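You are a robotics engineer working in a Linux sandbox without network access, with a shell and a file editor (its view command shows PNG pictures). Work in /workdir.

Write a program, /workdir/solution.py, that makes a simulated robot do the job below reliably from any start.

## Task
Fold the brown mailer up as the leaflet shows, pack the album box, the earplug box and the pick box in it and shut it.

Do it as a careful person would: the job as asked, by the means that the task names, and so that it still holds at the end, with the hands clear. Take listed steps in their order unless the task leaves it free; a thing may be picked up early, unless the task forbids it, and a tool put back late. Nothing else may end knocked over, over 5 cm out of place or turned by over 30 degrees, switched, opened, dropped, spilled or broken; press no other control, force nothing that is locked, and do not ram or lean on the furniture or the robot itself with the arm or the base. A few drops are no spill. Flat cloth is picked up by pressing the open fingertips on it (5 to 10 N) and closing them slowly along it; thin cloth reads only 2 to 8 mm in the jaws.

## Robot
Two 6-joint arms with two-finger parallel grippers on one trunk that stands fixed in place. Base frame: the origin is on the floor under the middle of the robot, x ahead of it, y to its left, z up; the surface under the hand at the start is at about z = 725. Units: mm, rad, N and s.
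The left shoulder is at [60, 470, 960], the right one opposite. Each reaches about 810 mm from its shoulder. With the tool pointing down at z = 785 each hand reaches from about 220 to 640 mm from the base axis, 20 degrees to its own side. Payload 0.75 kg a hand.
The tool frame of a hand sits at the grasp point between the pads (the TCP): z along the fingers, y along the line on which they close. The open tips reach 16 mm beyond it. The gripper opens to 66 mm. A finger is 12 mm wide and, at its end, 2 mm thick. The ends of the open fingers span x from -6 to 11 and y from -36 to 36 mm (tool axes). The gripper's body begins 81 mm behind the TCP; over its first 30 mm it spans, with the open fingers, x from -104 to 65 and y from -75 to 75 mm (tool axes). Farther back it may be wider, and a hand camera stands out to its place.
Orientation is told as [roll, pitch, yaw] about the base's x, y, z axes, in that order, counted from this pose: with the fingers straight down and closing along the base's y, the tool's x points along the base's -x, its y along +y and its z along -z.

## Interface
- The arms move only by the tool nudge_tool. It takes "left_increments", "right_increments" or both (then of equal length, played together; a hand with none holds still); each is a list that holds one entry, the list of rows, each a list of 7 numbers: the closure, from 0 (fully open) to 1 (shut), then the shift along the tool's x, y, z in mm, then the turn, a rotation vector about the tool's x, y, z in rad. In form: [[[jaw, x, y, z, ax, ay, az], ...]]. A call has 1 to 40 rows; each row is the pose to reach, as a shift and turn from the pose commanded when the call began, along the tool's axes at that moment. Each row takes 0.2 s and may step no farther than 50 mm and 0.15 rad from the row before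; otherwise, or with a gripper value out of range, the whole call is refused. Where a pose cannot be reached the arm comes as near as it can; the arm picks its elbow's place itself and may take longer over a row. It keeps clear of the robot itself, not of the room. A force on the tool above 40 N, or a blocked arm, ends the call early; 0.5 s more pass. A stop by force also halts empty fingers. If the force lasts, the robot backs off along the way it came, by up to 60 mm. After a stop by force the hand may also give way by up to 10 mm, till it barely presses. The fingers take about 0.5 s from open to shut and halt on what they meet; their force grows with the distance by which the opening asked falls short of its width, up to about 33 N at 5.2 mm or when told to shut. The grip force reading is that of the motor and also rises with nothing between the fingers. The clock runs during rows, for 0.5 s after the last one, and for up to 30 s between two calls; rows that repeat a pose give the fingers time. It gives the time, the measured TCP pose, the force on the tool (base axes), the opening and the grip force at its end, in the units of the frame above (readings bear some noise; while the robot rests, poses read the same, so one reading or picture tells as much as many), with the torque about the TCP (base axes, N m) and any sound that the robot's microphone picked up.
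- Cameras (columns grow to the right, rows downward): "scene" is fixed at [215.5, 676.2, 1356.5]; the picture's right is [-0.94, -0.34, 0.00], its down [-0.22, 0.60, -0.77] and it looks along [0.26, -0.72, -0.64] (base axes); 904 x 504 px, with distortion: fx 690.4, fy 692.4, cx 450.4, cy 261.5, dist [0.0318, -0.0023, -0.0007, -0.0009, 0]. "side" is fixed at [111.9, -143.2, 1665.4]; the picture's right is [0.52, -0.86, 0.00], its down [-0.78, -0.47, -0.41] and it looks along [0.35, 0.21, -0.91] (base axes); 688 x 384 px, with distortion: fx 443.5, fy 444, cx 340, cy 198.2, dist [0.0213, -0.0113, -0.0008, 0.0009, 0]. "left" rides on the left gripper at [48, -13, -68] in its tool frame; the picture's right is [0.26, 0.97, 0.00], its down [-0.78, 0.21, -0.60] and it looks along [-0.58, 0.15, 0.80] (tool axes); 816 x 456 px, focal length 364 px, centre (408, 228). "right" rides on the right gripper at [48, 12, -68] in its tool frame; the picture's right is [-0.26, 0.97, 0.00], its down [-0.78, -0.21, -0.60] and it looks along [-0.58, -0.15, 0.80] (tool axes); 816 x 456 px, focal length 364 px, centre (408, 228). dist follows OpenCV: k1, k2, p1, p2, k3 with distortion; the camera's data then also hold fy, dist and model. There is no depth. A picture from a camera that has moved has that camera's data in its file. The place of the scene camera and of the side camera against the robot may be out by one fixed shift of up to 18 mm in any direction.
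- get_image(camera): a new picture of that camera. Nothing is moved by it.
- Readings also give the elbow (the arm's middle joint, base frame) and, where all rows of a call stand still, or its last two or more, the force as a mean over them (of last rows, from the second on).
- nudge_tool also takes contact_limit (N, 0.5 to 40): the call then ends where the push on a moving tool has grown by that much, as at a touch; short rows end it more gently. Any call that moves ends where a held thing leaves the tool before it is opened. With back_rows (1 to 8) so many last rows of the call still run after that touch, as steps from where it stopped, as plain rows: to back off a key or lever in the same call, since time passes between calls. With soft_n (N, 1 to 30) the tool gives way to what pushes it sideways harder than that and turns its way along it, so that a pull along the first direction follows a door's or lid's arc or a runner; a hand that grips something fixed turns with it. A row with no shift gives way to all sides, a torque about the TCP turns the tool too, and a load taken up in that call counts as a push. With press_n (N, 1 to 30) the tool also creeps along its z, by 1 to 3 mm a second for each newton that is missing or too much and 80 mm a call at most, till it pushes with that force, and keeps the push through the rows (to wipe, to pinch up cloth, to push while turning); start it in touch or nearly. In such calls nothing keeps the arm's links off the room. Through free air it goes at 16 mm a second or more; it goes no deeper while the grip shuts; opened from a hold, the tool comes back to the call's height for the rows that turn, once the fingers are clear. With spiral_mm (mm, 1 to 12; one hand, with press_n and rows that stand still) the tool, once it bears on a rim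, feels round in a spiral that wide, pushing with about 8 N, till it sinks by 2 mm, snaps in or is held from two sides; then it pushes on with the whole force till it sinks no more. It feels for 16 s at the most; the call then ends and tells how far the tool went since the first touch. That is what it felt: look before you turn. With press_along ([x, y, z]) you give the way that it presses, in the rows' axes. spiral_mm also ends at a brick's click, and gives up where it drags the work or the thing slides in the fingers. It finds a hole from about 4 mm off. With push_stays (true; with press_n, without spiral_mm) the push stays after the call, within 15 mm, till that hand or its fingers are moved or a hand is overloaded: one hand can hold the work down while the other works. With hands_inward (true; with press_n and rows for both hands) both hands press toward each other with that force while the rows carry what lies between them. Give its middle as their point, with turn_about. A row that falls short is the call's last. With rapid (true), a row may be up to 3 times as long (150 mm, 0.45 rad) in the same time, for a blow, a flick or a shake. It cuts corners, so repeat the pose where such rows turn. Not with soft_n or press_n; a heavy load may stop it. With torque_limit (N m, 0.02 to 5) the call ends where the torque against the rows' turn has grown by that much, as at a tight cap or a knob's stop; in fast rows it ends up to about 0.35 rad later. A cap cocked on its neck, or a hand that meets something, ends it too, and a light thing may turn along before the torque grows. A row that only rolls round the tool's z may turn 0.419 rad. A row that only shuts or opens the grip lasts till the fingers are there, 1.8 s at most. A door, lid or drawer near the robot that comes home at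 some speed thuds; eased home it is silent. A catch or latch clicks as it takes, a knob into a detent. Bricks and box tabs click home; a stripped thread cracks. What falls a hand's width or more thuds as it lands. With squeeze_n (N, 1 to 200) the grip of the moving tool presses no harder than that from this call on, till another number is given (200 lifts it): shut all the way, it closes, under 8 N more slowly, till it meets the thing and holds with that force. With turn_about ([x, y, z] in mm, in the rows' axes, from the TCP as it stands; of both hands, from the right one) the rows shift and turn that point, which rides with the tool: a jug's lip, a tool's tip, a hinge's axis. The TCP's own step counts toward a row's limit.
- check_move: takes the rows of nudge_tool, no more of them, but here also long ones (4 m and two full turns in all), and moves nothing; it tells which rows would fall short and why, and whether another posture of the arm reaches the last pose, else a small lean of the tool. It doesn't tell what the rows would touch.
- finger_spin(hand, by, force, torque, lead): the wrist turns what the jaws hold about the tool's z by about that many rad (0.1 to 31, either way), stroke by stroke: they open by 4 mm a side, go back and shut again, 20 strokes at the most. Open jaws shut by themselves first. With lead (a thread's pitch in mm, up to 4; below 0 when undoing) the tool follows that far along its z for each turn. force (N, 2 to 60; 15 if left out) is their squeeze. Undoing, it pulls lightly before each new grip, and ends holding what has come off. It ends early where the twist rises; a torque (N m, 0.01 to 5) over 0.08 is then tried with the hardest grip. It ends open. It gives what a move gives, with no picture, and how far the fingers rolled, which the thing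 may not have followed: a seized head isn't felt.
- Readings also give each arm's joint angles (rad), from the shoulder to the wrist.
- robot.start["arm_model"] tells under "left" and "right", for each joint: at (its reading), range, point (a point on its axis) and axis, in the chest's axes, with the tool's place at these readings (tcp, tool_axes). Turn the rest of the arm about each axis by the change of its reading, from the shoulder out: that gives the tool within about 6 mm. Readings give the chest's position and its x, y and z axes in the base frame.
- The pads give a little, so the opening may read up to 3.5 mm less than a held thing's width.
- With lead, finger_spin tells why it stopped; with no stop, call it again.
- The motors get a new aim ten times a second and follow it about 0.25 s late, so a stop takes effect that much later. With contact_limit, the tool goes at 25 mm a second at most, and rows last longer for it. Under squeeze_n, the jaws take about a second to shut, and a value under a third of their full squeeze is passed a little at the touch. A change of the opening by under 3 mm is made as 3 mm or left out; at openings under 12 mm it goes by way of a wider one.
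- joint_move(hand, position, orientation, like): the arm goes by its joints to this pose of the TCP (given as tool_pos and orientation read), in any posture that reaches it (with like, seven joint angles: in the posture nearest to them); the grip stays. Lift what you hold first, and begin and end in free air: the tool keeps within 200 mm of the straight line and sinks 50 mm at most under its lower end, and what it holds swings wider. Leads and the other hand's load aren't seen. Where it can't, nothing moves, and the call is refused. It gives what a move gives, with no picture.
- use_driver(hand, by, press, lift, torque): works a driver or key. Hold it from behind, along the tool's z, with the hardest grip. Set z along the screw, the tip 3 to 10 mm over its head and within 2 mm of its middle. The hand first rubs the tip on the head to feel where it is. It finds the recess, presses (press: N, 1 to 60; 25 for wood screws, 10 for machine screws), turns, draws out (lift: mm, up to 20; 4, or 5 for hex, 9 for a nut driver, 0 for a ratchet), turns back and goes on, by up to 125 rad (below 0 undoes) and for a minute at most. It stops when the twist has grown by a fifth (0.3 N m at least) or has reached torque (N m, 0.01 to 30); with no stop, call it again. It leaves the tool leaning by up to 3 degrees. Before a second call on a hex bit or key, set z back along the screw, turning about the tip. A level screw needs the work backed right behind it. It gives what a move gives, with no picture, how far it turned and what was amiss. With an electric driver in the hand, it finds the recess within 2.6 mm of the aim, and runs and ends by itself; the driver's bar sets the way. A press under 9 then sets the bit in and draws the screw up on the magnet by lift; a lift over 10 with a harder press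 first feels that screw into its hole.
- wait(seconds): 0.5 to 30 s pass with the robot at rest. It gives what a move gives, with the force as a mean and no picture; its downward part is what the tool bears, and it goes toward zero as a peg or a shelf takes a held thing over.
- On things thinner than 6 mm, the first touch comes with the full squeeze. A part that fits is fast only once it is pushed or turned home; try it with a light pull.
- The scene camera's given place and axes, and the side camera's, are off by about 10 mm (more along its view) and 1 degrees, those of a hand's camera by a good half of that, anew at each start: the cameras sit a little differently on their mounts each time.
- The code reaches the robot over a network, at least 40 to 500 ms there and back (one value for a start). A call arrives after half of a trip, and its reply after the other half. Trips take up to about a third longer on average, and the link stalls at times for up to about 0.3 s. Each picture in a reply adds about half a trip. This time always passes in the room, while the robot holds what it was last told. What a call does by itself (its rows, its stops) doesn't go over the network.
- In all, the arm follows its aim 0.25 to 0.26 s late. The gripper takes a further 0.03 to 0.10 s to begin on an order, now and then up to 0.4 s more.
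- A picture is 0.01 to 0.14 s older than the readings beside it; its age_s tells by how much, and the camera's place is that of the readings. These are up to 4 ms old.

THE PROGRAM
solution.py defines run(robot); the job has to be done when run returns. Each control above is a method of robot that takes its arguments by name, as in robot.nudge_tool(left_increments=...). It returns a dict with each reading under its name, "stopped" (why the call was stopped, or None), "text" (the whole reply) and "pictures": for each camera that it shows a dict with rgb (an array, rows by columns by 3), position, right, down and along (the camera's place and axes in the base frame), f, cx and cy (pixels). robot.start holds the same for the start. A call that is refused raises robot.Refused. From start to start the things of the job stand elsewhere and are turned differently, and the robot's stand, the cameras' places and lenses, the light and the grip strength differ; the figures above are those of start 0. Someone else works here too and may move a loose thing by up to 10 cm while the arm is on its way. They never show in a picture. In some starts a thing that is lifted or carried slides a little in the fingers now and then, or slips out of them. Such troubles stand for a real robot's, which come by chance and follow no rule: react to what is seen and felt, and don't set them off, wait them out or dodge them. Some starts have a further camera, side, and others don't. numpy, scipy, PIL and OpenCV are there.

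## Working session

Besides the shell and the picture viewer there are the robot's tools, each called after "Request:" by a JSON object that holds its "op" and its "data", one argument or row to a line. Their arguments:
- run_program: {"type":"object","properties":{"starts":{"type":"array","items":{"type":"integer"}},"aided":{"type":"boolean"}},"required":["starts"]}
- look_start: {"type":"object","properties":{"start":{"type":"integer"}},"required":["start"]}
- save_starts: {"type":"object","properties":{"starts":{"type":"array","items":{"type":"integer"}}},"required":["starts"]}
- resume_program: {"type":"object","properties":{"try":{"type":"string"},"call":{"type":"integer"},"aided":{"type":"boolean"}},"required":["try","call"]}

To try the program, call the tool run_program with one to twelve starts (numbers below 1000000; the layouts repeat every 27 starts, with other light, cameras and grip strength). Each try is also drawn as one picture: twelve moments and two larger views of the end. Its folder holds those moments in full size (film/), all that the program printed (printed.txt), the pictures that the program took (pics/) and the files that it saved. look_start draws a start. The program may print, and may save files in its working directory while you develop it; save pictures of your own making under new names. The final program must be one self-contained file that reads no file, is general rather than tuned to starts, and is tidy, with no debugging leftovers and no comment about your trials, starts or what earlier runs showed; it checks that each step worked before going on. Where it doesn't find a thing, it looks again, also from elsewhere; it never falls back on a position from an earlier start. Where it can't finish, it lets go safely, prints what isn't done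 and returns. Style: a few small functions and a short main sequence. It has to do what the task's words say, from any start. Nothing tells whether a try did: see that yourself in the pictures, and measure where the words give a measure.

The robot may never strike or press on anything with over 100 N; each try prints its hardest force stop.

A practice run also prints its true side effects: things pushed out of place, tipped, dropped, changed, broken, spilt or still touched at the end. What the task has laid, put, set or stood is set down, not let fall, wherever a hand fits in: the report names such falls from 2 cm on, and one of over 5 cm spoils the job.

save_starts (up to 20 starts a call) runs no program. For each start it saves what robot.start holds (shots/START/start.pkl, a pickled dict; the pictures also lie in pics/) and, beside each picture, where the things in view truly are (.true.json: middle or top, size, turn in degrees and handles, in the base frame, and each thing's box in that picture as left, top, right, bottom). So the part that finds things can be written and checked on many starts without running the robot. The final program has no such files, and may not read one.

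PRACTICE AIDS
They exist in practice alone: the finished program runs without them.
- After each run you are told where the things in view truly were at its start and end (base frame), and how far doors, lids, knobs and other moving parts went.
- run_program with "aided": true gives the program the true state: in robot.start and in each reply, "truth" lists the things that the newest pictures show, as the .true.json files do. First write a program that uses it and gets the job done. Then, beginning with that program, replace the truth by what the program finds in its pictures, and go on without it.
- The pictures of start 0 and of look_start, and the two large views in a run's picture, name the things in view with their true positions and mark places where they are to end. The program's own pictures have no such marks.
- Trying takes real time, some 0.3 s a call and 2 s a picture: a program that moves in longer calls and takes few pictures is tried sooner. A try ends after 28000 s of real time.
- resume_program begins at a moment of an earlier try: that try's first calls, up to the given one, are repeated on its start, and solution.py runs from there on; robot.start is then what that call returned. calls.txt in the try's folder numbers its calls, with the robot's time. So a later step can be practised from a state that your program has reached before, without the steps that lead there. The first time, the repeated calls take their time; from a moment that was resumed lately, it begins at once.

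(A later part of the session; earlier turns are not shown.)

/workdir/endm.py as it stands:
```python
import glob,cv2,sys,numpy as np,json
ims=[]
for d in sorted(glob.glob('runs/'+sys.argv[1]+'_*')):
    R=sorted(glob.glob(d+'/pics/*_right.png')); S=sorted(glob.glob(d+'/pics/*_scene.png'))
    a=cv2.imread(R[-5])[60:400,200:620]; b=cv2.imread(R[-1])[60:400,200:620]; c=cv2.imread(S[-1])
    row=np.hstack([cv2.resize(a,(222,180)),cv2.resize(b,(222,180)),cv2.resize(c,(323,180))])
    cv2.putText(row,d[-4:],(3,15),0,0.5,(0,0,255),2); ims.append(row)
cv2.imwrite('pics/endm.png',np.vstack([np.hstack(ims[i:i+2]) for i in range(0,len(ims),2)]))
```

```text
truly, at the end (base frame, mm): brown mailer left wall top middle [374.0, 73.0, 798.0], turned to 90.3 degrees (shut 90.0, open 0.0); brown mailer right wall top middle [376.0, -87.0, 798.0], turned to 89.7 degrees (shut 90.0, open 0.0); brown mailer left outer wall middle [374.0, 77.0, 762.0], turned to 89.6 degrees (shut 90.0, open 0.0); brown mailer left lid wing middle [378.0, 66.0, 770.0], turned to 88.3 degrees (shut 90.0, open 0.0); brown mailer right outer wall middle [376.0, -90.0, 762.0], turned to 89.6 degrees (shut 90.0, open 0.0); brown mailer right lid wing middle [379.0, -80.0, 770.0], turned to 88.2 degrees (shut 90.0, open 0.0); brown mailer left inner wall middle [375.0, 70.0, 763.0], turned to 89.9 degrees (shut 90.0, open 0.0); brown mailer right inner wall middle [376.0, -84.0, 763.0], turned to 90.7 degrees (shut 90.0, open 0.0); brown mailer lid middle [377.0, -7.0, 796.0], turned to 91.4 degrees (shut 90.0, open 0.0); brown mailer tuck flap middle [329.0, -7.0, 763.0], turned to 88.2 degrees (shut 90.0, open 0.0); brown mailer front wall middle [326.0, -7.0, 762.0], turned to 90.3 degrees (shut 90.0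, open 0.0); brown mailer back wall middle [424.0, -6.0, 762.0], turned to 90.1 degrees (shut 90.0, open 0.0); mailer leaflet middle [696.0, -185.0, 858.0], turned -90.0 degrees
truly, parts that move: brown mailer right lid wing turns from 90 (shut) to 0 (open) degrees: 0 at the start, -0.4 to 99.4 on the way, 88.2 at the end; brown mailer right back ear turns from 90 (shut) to 0 (open) degrees: 0 at the start, -61.9 to 142.1 on the way, 89.4 at the end; brown mailer lid turns from 90 (shut) to 0 (open) degrees: -0 at the start, -48.9 to 91.5 on the way, 91.4 at the end; brown mailer back wall turns from 90 (shut) to 0 (open) degrees: -0 at the start, -0 to 158.6 on the way, 90.1 at the end; brown mailer tuck flap turns from 90 (shut) to 0 (open) degrees: -0 at the start, -0.4 to 121.2 on the way, 88.2 at the end; brown mailer right outer wall turns from 90 (shut) to 0 (open) degrees: -0 at the start, -0.1 to 90.3 on the way, 89.6 at the end; brown mailer left inner wall turns from 90 (shut) to 0 (open) degrees: -0 at the start, -0 to 109 on the way, 89.9 at the end; brown mailer left lid wing turns from 90 (shut) to 0 (open) degrees: 0 at the start, -2.8 to 120.5 on the way, 88.3 at the end
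The mailer is folded, packed and shut.

start 5413: the program ran to its end; ended at 1172 s after 535 calls; force stops 0; side effects: none; picture: runs/064_start5413/film.png
truly, at the start (base frame, mm): brown mailer middle [345.0, 139.0, 726.0], turned -96.0 degrees; album box middle [508.0, 368.0, 733.0], turned 180.0 degrees; brown mailer inside top [349.0, 139.0, 728.0], turned -96.0 degrees; earplug box middle [464.0, -128.0, 733.0], turned -99.0 degrees; pick box middle [613.0, 303.0, 733.0], turned 106.0 degrees; brown mailer right wall top middle [329.0, -18.0, 726.0], turned to -0.0 degrees (shut 90.0, open 0.0); brown mailer right outer wall middle [333.0, 21.0, 726.0], turned to -0.0 degrees (shut 90.0, open 0.0); brown mailer right front ear middle [252.0, 47.0, 726.0], turned to -0.0 degrees (shut 90.0, open 0.0); brown mailer right inner wall middle [325.0, -55.0, 726.0], turned to -0.0 degrees (shut 90.0, open 0.0); brown mailer right back ear middle [417.0, 30.0, 726.0], turned to 0.0 degrees (shut 90.0, open 0.0); brown mailer front wall middle [262.0, 148.0, 726.0], turned to -0.0 degrees (shut 90.0, open 0.0); brown mailer left inner wall middle [366.0, 334.0, 726.0], turned to -0.0 degrees (shut 90.0, open 0.0); brown mailer left wall top middle [362.0, 296.0, 726.0], turned to -0.0 degrees (shut 90.0, open 0.0); brown mailer back wall middle [430.0, 130.0, 726.0], turned to -0.0 degrees (shut 90.0, open 0.0); brown mailer left outer wall middle [358.0, 258.0, 726.0], turned to -0.0 degrees (shut 90.0, open 0.0); brown mailer right lid wing middle [501.0, 24.0, 726.0], turned to 0.0 degrees (shut 90.0, open 0.0)
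truly, at the end (base frame, mm): brown mailer left wall top middle [370.0, 82.0, 797.0], turned to 91.2 degrees (shut 90.0, open 0.0); brown mailer right wall top middle [377.0, -78.0, 797.0], turned to 90.6 degrees (shut 90.0, open 0.0); brown mailer left lid wing middle [374.0, 75.0, 770.0], turned to 88.2 degrees (shut 90.0, open 0.0); brown mailer left outer wall middle [370.0, 85.0, 762.0], turned to 89.6 degrees (shut 90.0, open 0.0); brown mailer left inner wall middle [370.0, 79.0, 763.0], turned to 89.1 degrees (shut 90.0, open 0.0); brown mailer right outer wall middle [377.0, -82.0, 762.0], turned to 89.6 degrees (shut 90.0, open 0.0); brown mailer right lid wing middle [380.0, -71.0, 770.0], turned to 88.2 degrees (shut 90.0, open 0.0); brown mailer right inner wall middle [376.0, -75.0, 763.0], turned to 89.8 degrees (shut 90.0, open 0.0); brown mailer lid middle [375.0, 2.0, 796.0], turned to 91.4 degrees (shut 90.0, open 0.0); brown mailer tuck flap middle [328.0, 0.0, 763.0], turned to 88.2 degrees (shut 90.0, open 0.0); brown mailer front wall middle [325.0, 0.0, 762.0], turned to 90.4 degrees (shut 90.0, open 0.0); brown mailer back wall middle [422.0, 4.0, 762.0], turned to 89.9 degrees (shut 90.0, open 0.0); mailer leaflet middle [791.0, 117.0, 858.0], turned -91.0 degrees
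truly, parts that move: brown mailer right wall top turns from 90 (shut) to 0 (open) degrees: -0 at the start, -0 to 98 on the way, 90.6 at the end; brown mailer right outer wall turns from 90 (shut) to 0 (open) degrees: -0 at the start, -0.1 to 90.3 on the way, 89.6 at the end; brown mailer right front ear turns from 90 (shut) to 0 (open) degrees: -0 at the start, -23.2 to 153 on the way, 89.4 at the end; brown mailer right inner wall turns from 90 (shut) to 0 (open) degrees: -0 at the start, -0 to 110.7 on the way, 89.8 at the end; brown mailer right back ear turns from 90 (shut) to 0 (open) degrees: 0 at the start, -69.8 to 144.7 on the way, 89.4 at the end; brown mailer front wall turns from 90 (shut) to 0 (open) degrees: -0 at the start, -0 to 146.9 on the way, 90.4 at the end; brown mailer left inner wall turns from 90 (shut) to 0 (open) degrees: -0 at the start, -0 to 109.5 on the way, 89.1 at the end; brown mailer left wall top turns from 90 (shut) to 0 (open) degrees: -0 at the start, -0 to 98 on the way, 91.2 at the end
The mailer is folded, packed and shut.

start 5414: the program ran to its end; ended at 1316 s after 568 calls; force stops 0; side effects: none; picture: runs/064_start5414/film.png
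truly, at the start (base frame, mm): brown mailer middle [326.0, -16.0, 726.0], turned -91.0 degrees; album box middle [294.0, 266.0, 733.0], turned 0.0 degrees; brown mailer inside top [330.0, -16.0, 728.0], turned -91.0 degrees; earplug box middle [417.0, -294.0, 733.0], turned 87.0 degrees; pick box middle [431.0, 268.0, 733.0], turned -171.0 degrees; brown mailer right back ear middle [406.0, -119.0, 726.0], turned to 0.0 degrees (shut 90.0, open 0.0); brown mailer right outer wall middle [323.0, -135.0, 726.0], turned to -0.0 degrees (shut 90.0, open 0.0); brown mailer right wall top middle [322.0, -174.0, 726.0], turned to -0.0 degrees (shut 90.0, open 0.0); brown mailer right lid wing middle [490.0, -118.0, 726.0], turned to 0.0 degrees (shut 90.0, open 0.0); brown mailer right inner wall middle [321.0, -212.0, 726.0], turned to -0.0 degrees (shut 90.0, open 0.0); brown mailer back wall middle [410.0, -18.0, 726.0], turned to -0.0 degrees (shut 90.0, open 0.0); brown mailer left inner wall middle [330.0, 180.0, 726.0], turned to -0.0 degrees (shut 90.0, open 0.0); brown mailer right front ear middle [240.0, -115.0, 726.0], turned to -0.0 degrees (shut 90.0, open 0.0); brown mailer lid middle [493.0, -20.0, 726.0], turned to -0.0 degrees (shut 90.0, open 0.0); brown mailer left wall top middle [329.0, 142.0, 726.0], turned to -0.0 degrees (shut 90.0, open 0.0); brown mailer left outer wall middle [329.0, 103.0, 726.0], turned to -0.0 degrees (shut 90.0, open 0.0)
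truly, at the end (base frame, mm): brown mailer left wall top middle [377.0, 84.0, 798.0], turned to 90.3 degrees (shut 90.0, open 0.0); brown mailer right wall top middle [380.0, -76.0, 798.0], turned to 89.6 degrees (shut 90.0, open 0.0); brown mailer left outer wall middle [377.0, 88.0, 762.0], turned to 89.6 degrees (shut 90.0, open 0.0); brown mailer left lid wing middle [380.0, 77.0, 770.0], turned to 88.2 degrees (shut 90.0, open 0.0); brown mailer right outer wall middle [380.0, -79.0, 762.0], turned to 89.6 degrees (shut 90.0, open 0.0); brown mailer right lid wing middle [383.0, -69.0, 770.0], turned to 88.2 degrees (shut 90.0, open 0.0); brown mailer left inner wall middle [377.0, 81.0, 763.0], turned to 90.1 degrees (shut 90.0, open 0.0); brown mailer right inner wall middle [379.0, -73.0, 763.0], turned to 90.8 degrees (shut 90.0, open 0.0); brown mailer lid middle [379.0, 4.0, 796.0], turned to 91.4 degrees (shut 90.0, open 0.0); brown mailer tuck flap middle [332.0, 3.0, 763.0], turned to 88.2 degrees (shut 90.0, open 0.0); brown mailer front wall middle [329.0, 3.0, 762.0], turned to 90.2 degrees (shut 90.0, open 0.0); brown mailer back wall middle [427.0, 5.0, 762.0], turned to 90.1 degrees (shut 90.0, open 0.0); mailer leaflet middle [744.0, 12.0, 858.0], turned -91.0 degrees
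truly, parts that move: brown mailer right back ear turns from 90 (shut) to 0 (open) degrees: 0 at the start, -59.4 to 139.6 on the way, 89.4 at the end; brown mailer right outer wall turns from 90 (shut) to 0 (open) degrees: -0 at the start, -0.2 to 90.3 on the way, 89.6 at the end; brown mailer right wall top turns from 90 (shut) to 0 (open) degrees: -0 at the start, -0 to 96 on the way, 89.6 at the end; brown mailer right lid wing turns from 90 (shut) to 0 (open) degrees: 0 at the start, -0.6 to 99 on the way, 88.2 at the end; brown mailer right inner wall turns from 90 (shut) to 0 (open) degrees: -0 at the start, -0.1 to 110.5 on the way, 90.8 at the end; brown mailer back wall turns from 90 (shut) to 0 (open) degrees: -0 at the start, -0 to 157.9 on the way, 90.1 at the end; brown mailer left inner wall turns from 90 (shut) to 0 (open) degrees: -0 at the start, -0 to 109.4 on the way, 90.1 at the end; brown mailer right front ear turns from 90 (shut) to 0 (open) degrees: -0 at the start, -26.8 to 153.2 on the way, 89.4 at the end
Trying again: the earplug box is not where it was seen
The mailer is folded, packed and shut.

start 5416: the program ran to its end; ended at 1433 s after 575 calls; force stops 0; side effects: none; picture: runs/064_start5416/film.png
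truly, at the start (base frame, mm): brown mailer middle [340.0, 93.0, 726.0], turned -105.0 degrees; album box middle [327.0, 356.0, 733.0], turned 5.0 degrees; brown mailer inside top [344.0, 92.0, 728.0], turned -105.0 degrees; earplug box middle [473.0, -208.0, 733.0], turned -33.0 degrees; pick box middle [498.0, 308.0, 733.0], turned -103.0 degrees; brown mailer right wall top middle [299.0, -59.0, 726.0], turned to -0.0 degrees (shut 90.0, open 0.0); brown mailer right outer wall middle [309.0, -22.0, 726.0], turned to -0.0 degrees (shut 90.0, open 0.0); brown mailer right back ear middle [394.0, -26.0, 726.0], turned to 0.0 degrees (shut 90.0, open 0.0); brown mailer right inner wall middle [289.0, -96.0, 726.0], turned to -0.0 degrees (shut 90.0, open 0.0); brown mailer right lid wing middle [475.0, -45.0, 726.0], turned to 0.0 degrees (shut 90.0, open 0.0); brown mailer right front ear middle [233.0, 17.0, 726.0], turned to -0.0 degrees (shut 90.0, open 0.0); brown mailer left inner wall middle [391.0, 282.0, 726.0], turned to -0.0 degrees (shut 90.0, open 0.0); brown mailer back wall middle [422.0, 71.0, 726.0], turned to -0.0 degrees (shut 90.0, open 0.0); brown mailer left wall top middle [381.0, 246.0, 726.0], turned to -0.0 degrees (shut 90.0, open 0.0); brown mailer lid middle [502.0, 50.0, 726.0], turned to -0.0 degrees (shut 90.0, open 0.0); brown mailer front wall middle [259.0, 115.0, 726.0], turned to 0.0 degrees (shut 90.0, open 0.0)
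truly, at the end (base frame, mm): brown mailer right wall top middle [379.0, -78.0, 798.0], turned to 90.2 degrees (shut 90.0, open 0.0); brown mailer left wall top middle [375.0, 82.0, 798.0], turned to 89.8 degrees (shut 90.0, open 0.0); brown mailer right outer wall middle [379.0, -82.0, 762.0], turned to 89.6 degrees (shut 90.0, open 0.0); brown mailer left outer wall middle [375.0, 85.0, 762.0], turned to 89.6 degrees (shut 90.0, open 0.0); brown mailer right lid wing middle [382.0, -71.0, 771.0], turned to 88.2 degrees (shut 90.0, open 0.0); brown mailer left lid wing middle [379.0, 75.0, 770.0], turned to 88.3 degrees (shut 90.0, open 0.0); brown mailer right inner wall middle [379.0, -75.0, 763.0], turned to 90.2 degrees (shut 90.0, open 0.0); brown mailer left inner wall middle [375.0, 79.0, 763.0], turned to 90.5 degrees (shut 90.0, open 0.0); brown mailer lid middle [379.0, 2.0, 796.0], turned to 91.4 degrees (shut 90.0, open 0.0); brown mailer tuck flap middle [331.0, 1.0, 763.0], turned to 88.2 degrees (shut 90.0, open 0.0); brown mailer front wall middle [328.0, 1.0, 762.0], turned to 90.5 degrees (shut 90.0, open 0.0); brown mailer back wall middle [426.0, 3.0, 762.0], turned to 89.9 degrees (shut 90.0, open 0.0); mailer leaflet middle [741.0, 69.0, 858.0], turned -87.0 degrees
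truly, parts that move: brown mailer right wall top turns from 90 (shut) to 0 (open) degrees: -0 at the start, -0 to 98 on the way, 90.2 at the end; brown mailer right outer wall turns from 90 (shut) to 0 (open) degrees: -0 at the start, -0.1 to 90.3 on the way, 89.6 at the end; brown mailer right back ear turns from 90 (shut) to 0 (open) degrees: 0 at the start, -55.9 to 142.1 on the way, 89.4 at the end; brown mailer right inner wall turns from 90 (shut) to 0 (open) degrees: -0 at the start, -0 to 109.9 on the way, 90.2 at the end; brown mailer right lid wing turns from 90 (shut) to 0 (open) degrees: 0 at the start, -0.3 to 99.4 on the way, 88.2 at the end; brown mailer right front ear turns from 90 (shut) to 0 (open) degrees: -0 at the start, -27.1 to 152.1 on the way, 89.4 at the end; brown mailer left inner wall turns from 90 (shut) to 0 (open) degrees: -0 at the start, -0 to 109.6 on the way, 90.5 at the end; brown mailer back wall turns from 90 (shut) to 0 (open) degrees: -0 at the start, -0 to 156.8 on the way, 89.9 at the end
Trying again: the album box is not where it was seen
The mailer is folded, packed and shut.

start 5418: the program ran to its end; ended at 1205 s after 537 calls; force stops 0; side effects: none; picture: runs/064_start5418/film.png
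truly, at the start (base frame, mm): brown mailer middle [270.0, 164.0, 726.0], turned -120.0 degrees; album box middle [513.0, 287.0, 733.0], turned 134.0 degrees; brown mailer inside top [273.0, 162.0, 728.0], turned -120.0 degrees; earplug box middle [456.0, -138.0, 733.0], turned 172.0 degrees; pick box middle [451.0, 414.0, 733.0], turned 158.0 degrees; brown mailer left inner wall middle [369.0, 333.0, 726.0], turned to -0.0 degrees (shut 90.0, open 0.0); brown mailer left wall top middle [350.0, 301.0, 726.0], turned to -0.0 degrees (shut 90.0, open 0.0); brown mailer left front ear middle [250.0, 294.0, 726.0], turned to -0.0 degrees (shut 90.0, open 0.0); brown mailer right lid wing middle [364.0, -4.0, 726.0], turned to 0.0 degrees (shut 90.0, open 0.0); brown mailer left outer wall middle [330.0, 267.0, 726.0], turned to -0.0 degrees (shut 90.0, open 0.0); brown mailer right back ear middle [290.0, 35.0, 726.0], turned to 0.0 degrees (shut 90.0, open 0.0); brown mailer lid middle [414.0, 80.0, 726.0], turned to -0.0 degrees (shut 90.0, open 0.0); brown mailer back wall middle [343.0, 122.0, 726.0], turned to -0.0 degrees (shut 90.0, open 0.0); brown mailer tuck flap middle [482.0, 40.0, 726.0], turned to -0.0 degrees (shut 90.0, open 0.0); brown mailer right outer wall middle [210.0, 62.0, 726.0], turned to -0.0 degrees (shut 90.0, open 0.0); brown mailer right wall top middle [190.0, 28.0, 726.0], turned to -0.0 degrees (shut 90.0, open 0.0)
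truly, at the end (base frame, mm): brown mailer right wall top middle [372.0, -77.0, 798.0], turned to 90.3 degrees (shut 90.0, open 0.0); brown mailer left wall top middle [369.0, 83.0, 798.0], turned to 89.9 degrees (shut 90.0, open 0.0); brown mailer right outer wall middle [372.0, -81.0, 762.0], turned to 89.6 degrees (shut 90.0, open 0.0); brown mailer right lid wing middle [375.0, -70.0, 770.0], turned to 88.2 degrees (shut 90.0, open 0.0); brown mailer right front ear middle [345.0, -78.0, 760.0], turned to 89.4 degrees (shut 90.0, open 0.0); brown mailer right inner wall middle [372.0, -74.0, 763.0], turned to 90.0 degrees (shut 90.0, open 0.0); brown mailer left outer wall middle [369.0, 86.0, 762.0], turned to 89.6 degrees (shut 90.0, open 0.0); brown mailer left lid wing middle [373.0, 76.0, 770.0], turned to 88.2 degrees (shut 90.0, open 0.0); brown mailer left inner wall middle [370.0, 80.0, 763.0], turned to 90.4 degrees (shut 90.0, open 0.0); brown mailer lid middle [372.0, 3.0, 796.0], turned to 91.4 degrees (shut 90.0, open 0.0); brown mailer tuck flap middle [325.0, 2.0, 762.0], turned to 88.2 degrees (shut 90.0, open 0.0); brown mailer front wall middle [322.0, 2.0, 762.0], turned to 89.9 degrees (shut 90.0, open 0.0); brown mailer back wall middle [420.0, 4.0, 762.0], turned to 90.4 degrees (shut 90.0, open 0.0); mailer leaflet middle [694.0, 100.0, 858.0], turned -90.0 degrees
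truly, parts that move: brown mailer left inner wall turns from 90 (shut) to 0 (open) degrees: -0 at the start, -0 to 109.4 on the way, 90.4 at the end; brown mailer left wall top turns from 90 (shut) to 0 (open) degrees: -0 at the start, -0 to 98 on the way, 89.9 at the end; brown mailer left front ear turns from 90 (shut) to 0 (open) degrees: -0 at the start, -26.5 to 151.7 on the way, 89.4 at the end; brown mailer right lid wing turns from 90 (shut) to 0 (open) degrees: 0 at the start, -0.1 to 99.6 on the way, 88.2 at the end; brown mailer left outer wall turns from 90 (shut) to 0 (open) degrees: -0 at the start, -0.1 to 90.3 on the way, 89.6 at the end; brown mailer right back ear turns from 90 (shut) to 0 (open) degrees: 0 at the start, -55.1 to 145 on the way, 89.4 at the end; brown mailer lid turns from 90 (shut) to 0 (open) degrees: -0 at the start, -48.4 to 91.5 on the way, 91.4 at the end; brown mailer back wall turns from 90 (shut) to 0 (open) degrees: -0 at the start, -0 to 156.6 on the way, 90.4 at the end
The mailer is folded, packed and shut.

start 5422: the program ran to its end; ended at 1373 s after 573 calls; force stops 0; side effects: none; picture: runs/064_start5422/film.png
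truly, at the start (base frame, mm): brown mailer middle [244.0, 59.0, 726.0], turned -66.0 degrees; album box middle [347.0, 314.0, 733.0], turned 10.0 degrees; brown mailer inside top [248.0, 60.0, 728.0], turned -66.0 degrees; earplug box middle [512.0, -115.0, 733.0], turned 37.0 degrees; pick box middle [581.0, 259.0, 733.0], turned 0.0 degrees; brown mailer left lid wing middle [357.0, 216.0, 726.0], turned to 0.0 degrees (shut 90.0, open 0.0); brown mailer right outer wall middle [292.0, -50.0, 726.0], turned to -0.0 degrees (shut 90.0, open 0.0); brown mailer left back ear middle [279.0, 185.0, 726.0], turned to 0.0 degrees (shut 90.0, open 0.0); brown mailer right back ear middle [361.0, 0.0, 726.0], turned to 0.0 degrees (shut 90.0, open 0.0); brown mailer right wall top middle [308.0, -86.0, 726.0], turned to -0.0 degrees (shut 90.0, open 0.0); brown mailer right front ear middle [209.0, -68.0, 726.0], turned to -0.0 degrees (shut 90.0, open 0.0); brown mailer back wall middle [322.0, 93.0, 726.0], turned to -0.0 degrees (shut 90.0, open 0.0); brown mailer right inner wall middle [323.0, -120.0, 726.0], turned to -0.0 degrees (shut 90.0, open 0.0); brown mailer front wall middle [167.0, 25.0, 726.0], turned to 0.0 degrees (shut 90.0, open 0.0); brown mailer left inner wall middle [165.0, 238.0, 726.0], turned to -0.0 degrees (shut 90.0, open 0.0); brown mailer left wall top middle [180.0, 203.0, 726.0], turned to -0.0 degrees (shut 90.0, open 0.0)
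truly, at the end (base frame, mm): brown mailer left wall top middle [374.0, 79.0, 797.0], turned to 91.0 degrees (shut 90.0, open 0.0); brown mailer right wall top middle [376.0, -81.0, 797.0], turned to 90.4 degrees (shut 90.0, open 0.0); brown mailer left outer wall middle [374.0, 82.0, 762.0], turned to 89.6 degrees (shut 90.0, open 0.0); brown mailer left lid wing middle [378.0, 72.0, 770.0], turned to 88.2 degrees (shut 90.0, open 0.0); brown mailer left inner wall middle [374.0, 76.0, 763.0], turned to 89.3 degrees (shut 90.0, open 0.0); brown mailer right outer wall middle [376.0, -85.0, 762.0], turned to 89.6 degrees (shut 90.0, open 0.0); brown mailer right lid wing middle [379.0, -74.0, 770.0], turned to 88.2 degrees (shut 90.0, open 0.0); brown mailer right inner wall middle [376.0, -78.0, 763.0], turned to 89.9 degrees (shut 90.0, open 0.0); brown mailer lid middle [376.0, -1.0, 796.0], turned to 91.4 degrees (shut 90.0, open 0.0); brown mailer tuck flap middle [329.0, -2.0, 763.0], turned to 88.2 degrees (shut 90.0, open 0.0); brown mailer front wall middle [326.0, -2.0, 762.0], turned to 90.3 degrees (shut 90.0, open 0.0); brown mailer back wall middle [424.0, -1.0, 762.0], turned to 90.1 degrees (shut 90.0, open 0.0); mailer leaflet middle [696.0, 4.0, 858.0], turned -92.0 degrees
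truly, parts that move: brown mailer left lid wing turns from 90 (shut) to 0 (open) degrees: 0 at the start, -3.1 to 120.2 on the way, 88.2 at the end; brown mailer right outer wall turns from 90 (shut) to 0 (open) degrees: -0 at the start, -0.1 to 90.3 on the way, 89.6 at the end; brown mailer left back ear turns from 90 (shut) to 0 (open) degrees: 0 at the start, -56.6 to 149.9 on the way, 89.4 at the end; brown mailer right back ear turns from 90 (shut) to 0 (open) degrees: 0 at the start, -56.4 to 142.4 on the way, 89.4 at the end; brown mailer right wall top turns from 90 (shut) to 0 (open) degrees: -0 at the start, -0 to 98 on the way, 90.4 at the end; brown mailer right front ear turns from 90 (shut) to 0 (open) degrees: -0 at the start, -23 to 151.2 on the way, 89.4 at the end; brown mailer back wall turns from 90 (shut) to 0 (open) degrees: -0 at the start, -0 to 156.9 on the way, 90.1 at the end; brown mailer right inner wall turns from 90 (shut) to 0 (open) degrees: -0 at the start, -0.1 to 110 on the way, 89.9 at the end
The mailer is folded, packed and shut.

start 5425: the program ran to its end; ended at 1258 s after 562 calls; force stops 0; side effects: none; picture: runs/064_start5425/film.png
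truly, at the start (base frame, mm): brown mailer middle [315.0, -16.0, 726.0], turned -74.0 degrees; album box middle [410.0, 265.0, 733.0], turned -78.0 degrees; brown mailer inside top [319.0, -14.0, 728.0], turned -74.0 degrees; earplug box middle [543.0, -232.0, 733.0], turned 87.0 degrees; pick box middle [567.0, 231.0, 733.0], turned -43.0 degrees; brown mailer right outer wall middle [348.0, -130.0, 726.0], turned to -0.0 degrees (shut 90.0, open 0.0); brown mailer right wall top middle [359.0, -167.0, 726.0], turned to -0.0 degrees (shut 90.0, open 0.0); brown mailer right back ear middle [423.0, -90.0, 726.0], turned to 0.0 degrees (shut 90.0, open 0.0); brown mailer right front ear middle [264.0, -136.0, 726.0], turned to -0.0 degrees (shut 90.0, open 0.0); brown mailer right inner wall middle [370.0, -203.0, 726.0], turned to -0.0 degrees (shut 90.0, open 0.0); brown mailer back wall middle [396.0, 8.0, 726.0], turned to -0.0 degrees (shut 90.0, open 0.0); brown mailer front wall middle [234.0, -39.0, 726.0], turned to 0.0 degrees (shut 90.0, open 0.0); brown mailer right lid wing middle [502.0, -63.0, 726.0], turned to 0.0 degrees (shut 90.0, open 0.0); brown mailer left inner wall middle [259.0, 172.0, 726.0], turned to -0.0 degrees (shut 90.0, open 0.0); brown mailer left back ear middle [366.0, 105.0, 726.0], turned to 0.0 degrees (shut 90.0, open 0.0); brown mailer left wall top middle [270.0, 136.0, 726.0], turned to -0.0 degrees (shut 90.0, open 0.0)
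truly, at the end (base frame, mm): brown mailer right wall top middle [369.0, -76.0, 798.0], turned to 89.9 degrees (shut 90.0, open 0.0); brown mailer left wall top middle [366.0, 84.0, 798.0], turned to 90.1 degrees (shut 90.0, open 0.0); brown mailer right outer wall middle [370.0, -79.0, 762.0], turned to 89.6 degrees (shut 90.0, open 0.0); brown mailer right lid wing middle [373.0, -69.0, 770.0], turned to 88.2 degrees (shut 90.0, open 0.0); brown mailer left outer wall middle [366.0, 88.0, 762.0], turned to 89.6 degrees (shut 90.0, open 0.0); brown mailer left lid wing middle [369.0, 77.0, 770.0], turned to 88.2 degrees (shut 90.0, open 0.0); brown mailer right inner wall middle [369.0, -73.0, 763.0], turned to 90.4 degrees (shut 90.0, open 0.0); brown mailer left inner wall middle [366.0, 81.0, 763.0], turned to 90.3 degrees (shut 90.0, open 0.0); brown mailer lid middle [369.0, 4.0, 796.0], turned to 91.4 degrees (shut 90.0, open 0.0); brown mailer tuck flap middle [322.0, 3.0, 763.0], turned to 88.2 degrees (shut 90.0, open 0.0); brown mailer front wall middle [319.0, 3.0, 762.0], turned to 90.2 degrees (shut 90.0, open 0.0); brown mailer back wall middle [417.0, 5.0, 762.0], turned to 90.1 degrees (shut 90.0, open 0.0); mailer leaflet middle [740.0, -4.0, 858.0], turned -92.0 degrees
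truly, parts that move: brown mailer right outer wall turns from 90 (shut) to 0 (open) degrees: -0 at the start, -0.1 to 90.3 on the way, 89.6 at the end; brown mailer right wall top turns from 90 (shut) to 0 (open) degrees: -0 at the start, -0 to 97.9 on the way, 89.9 at the end; brown mailer right back ear turns from 90 (shut) to 0 (open) degrees: 0 at the start, -65.1 to 142.1 on the way, 89.4 at the end; brown mailer right front ear turns from 90 (shut) to 0 (open) degrees: -0 at the start, -24.1 to 153.4 on the way, 89.4 at the end; brown mailer right inner wall turns from 90 (shut) to 0 (open) degrees: -0 at the start, -0.1 to 110.2 on the way, 90.4 at the end; brown mailer back wall turns from 90 (shut) to 0 (open) degrees: -0 at the start, -0 to 159.6 on the way, 90.1 at the end; brown mailer front wall turns from 90 (shut) to 0 (open) degrees: 0 at the start, 0 to 147.2 on the way, 90.2 at the end; brown mailer right lid wing turns from 90 (shut) to 0 (open) degrees: 0 at the start, -0.1 to 100 on the way, 88.2 at the end
The mailer is folded, packed and shut.
```

```bash
cd /workdir; python3 endm.py 064; cmp solution.py runs/064_start5400/solution.py && cmp solution.py runs/063_start2171/solution.py && echo same; cat runs/06[34]_*/printed.txt | sort | uniq -c; cat runs/057_start1088/printed.txt | sort | uniq -c
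```

```text
same
     24 The mailer is folded, packed and shut.
      2 Trying again: the album box is not where it was seen
      1 Trying again: the earplug box is not where it was seen
      1 Trying again: the pick box is not where it was seen
      1 Trying again: the pick box slid in the fingers
      1 Not done: roll_right, bend_lid, roll_left, pack, fold_left_wing, shut, press_seams
      1 roll_right: the right wall did not lock
      3 roll_right: these creases did not stay folded: [('outer', -1)]
```

View /workdir/pics/endm.png

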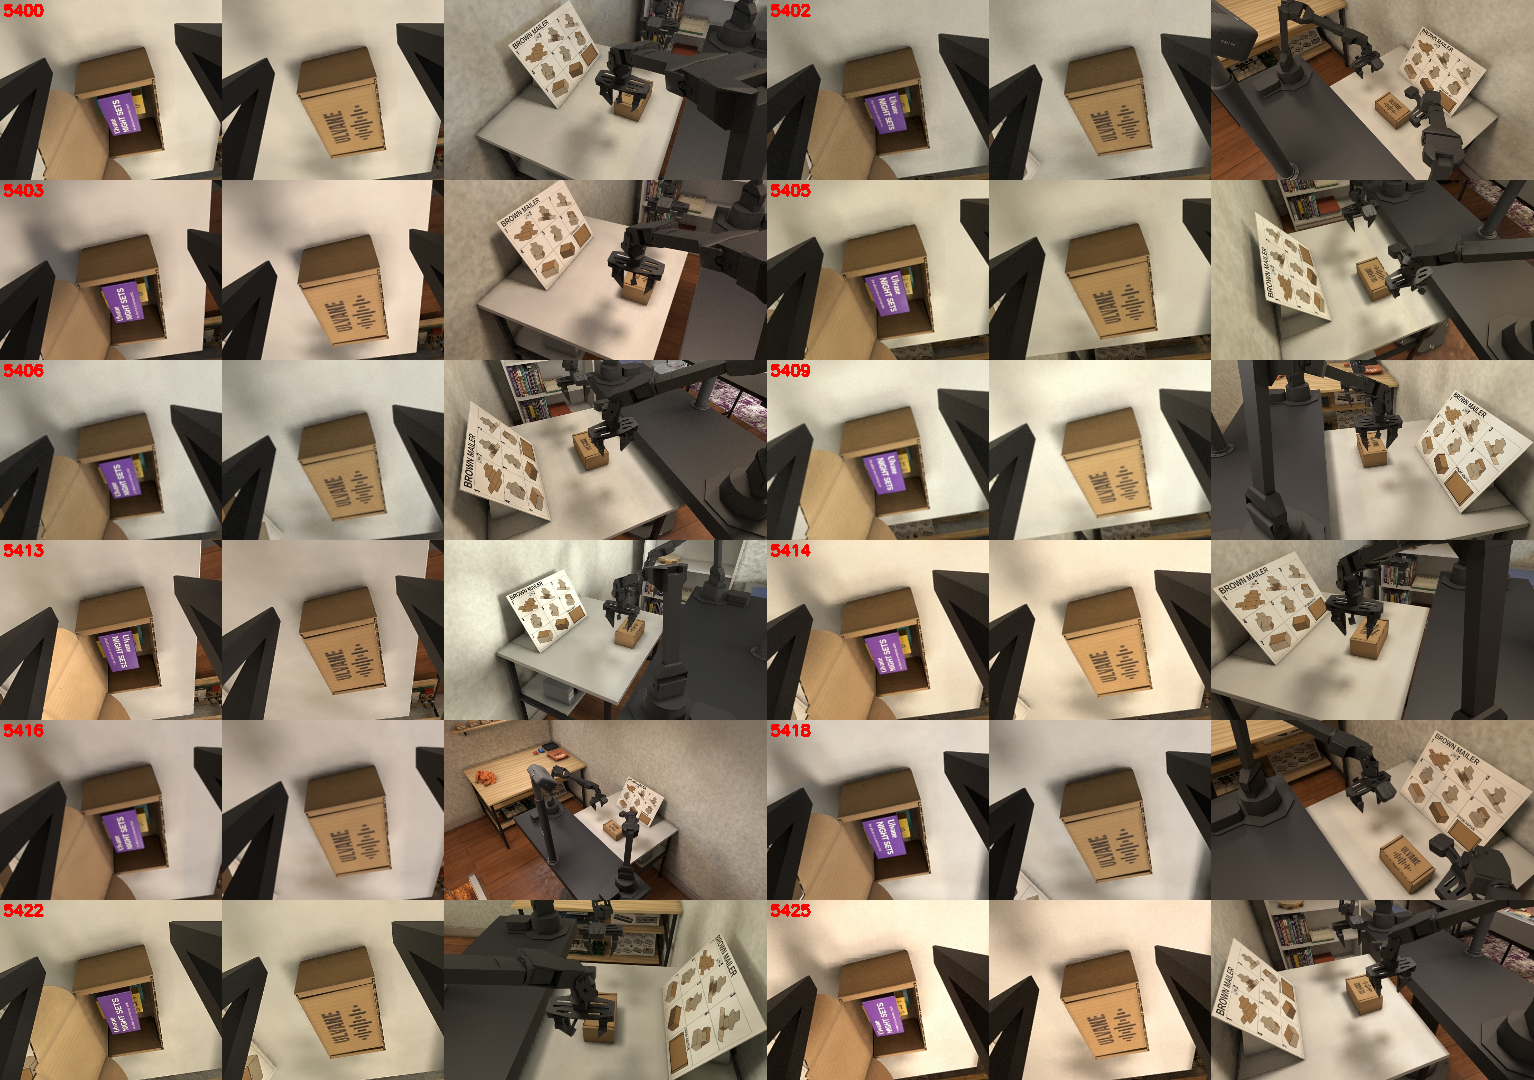

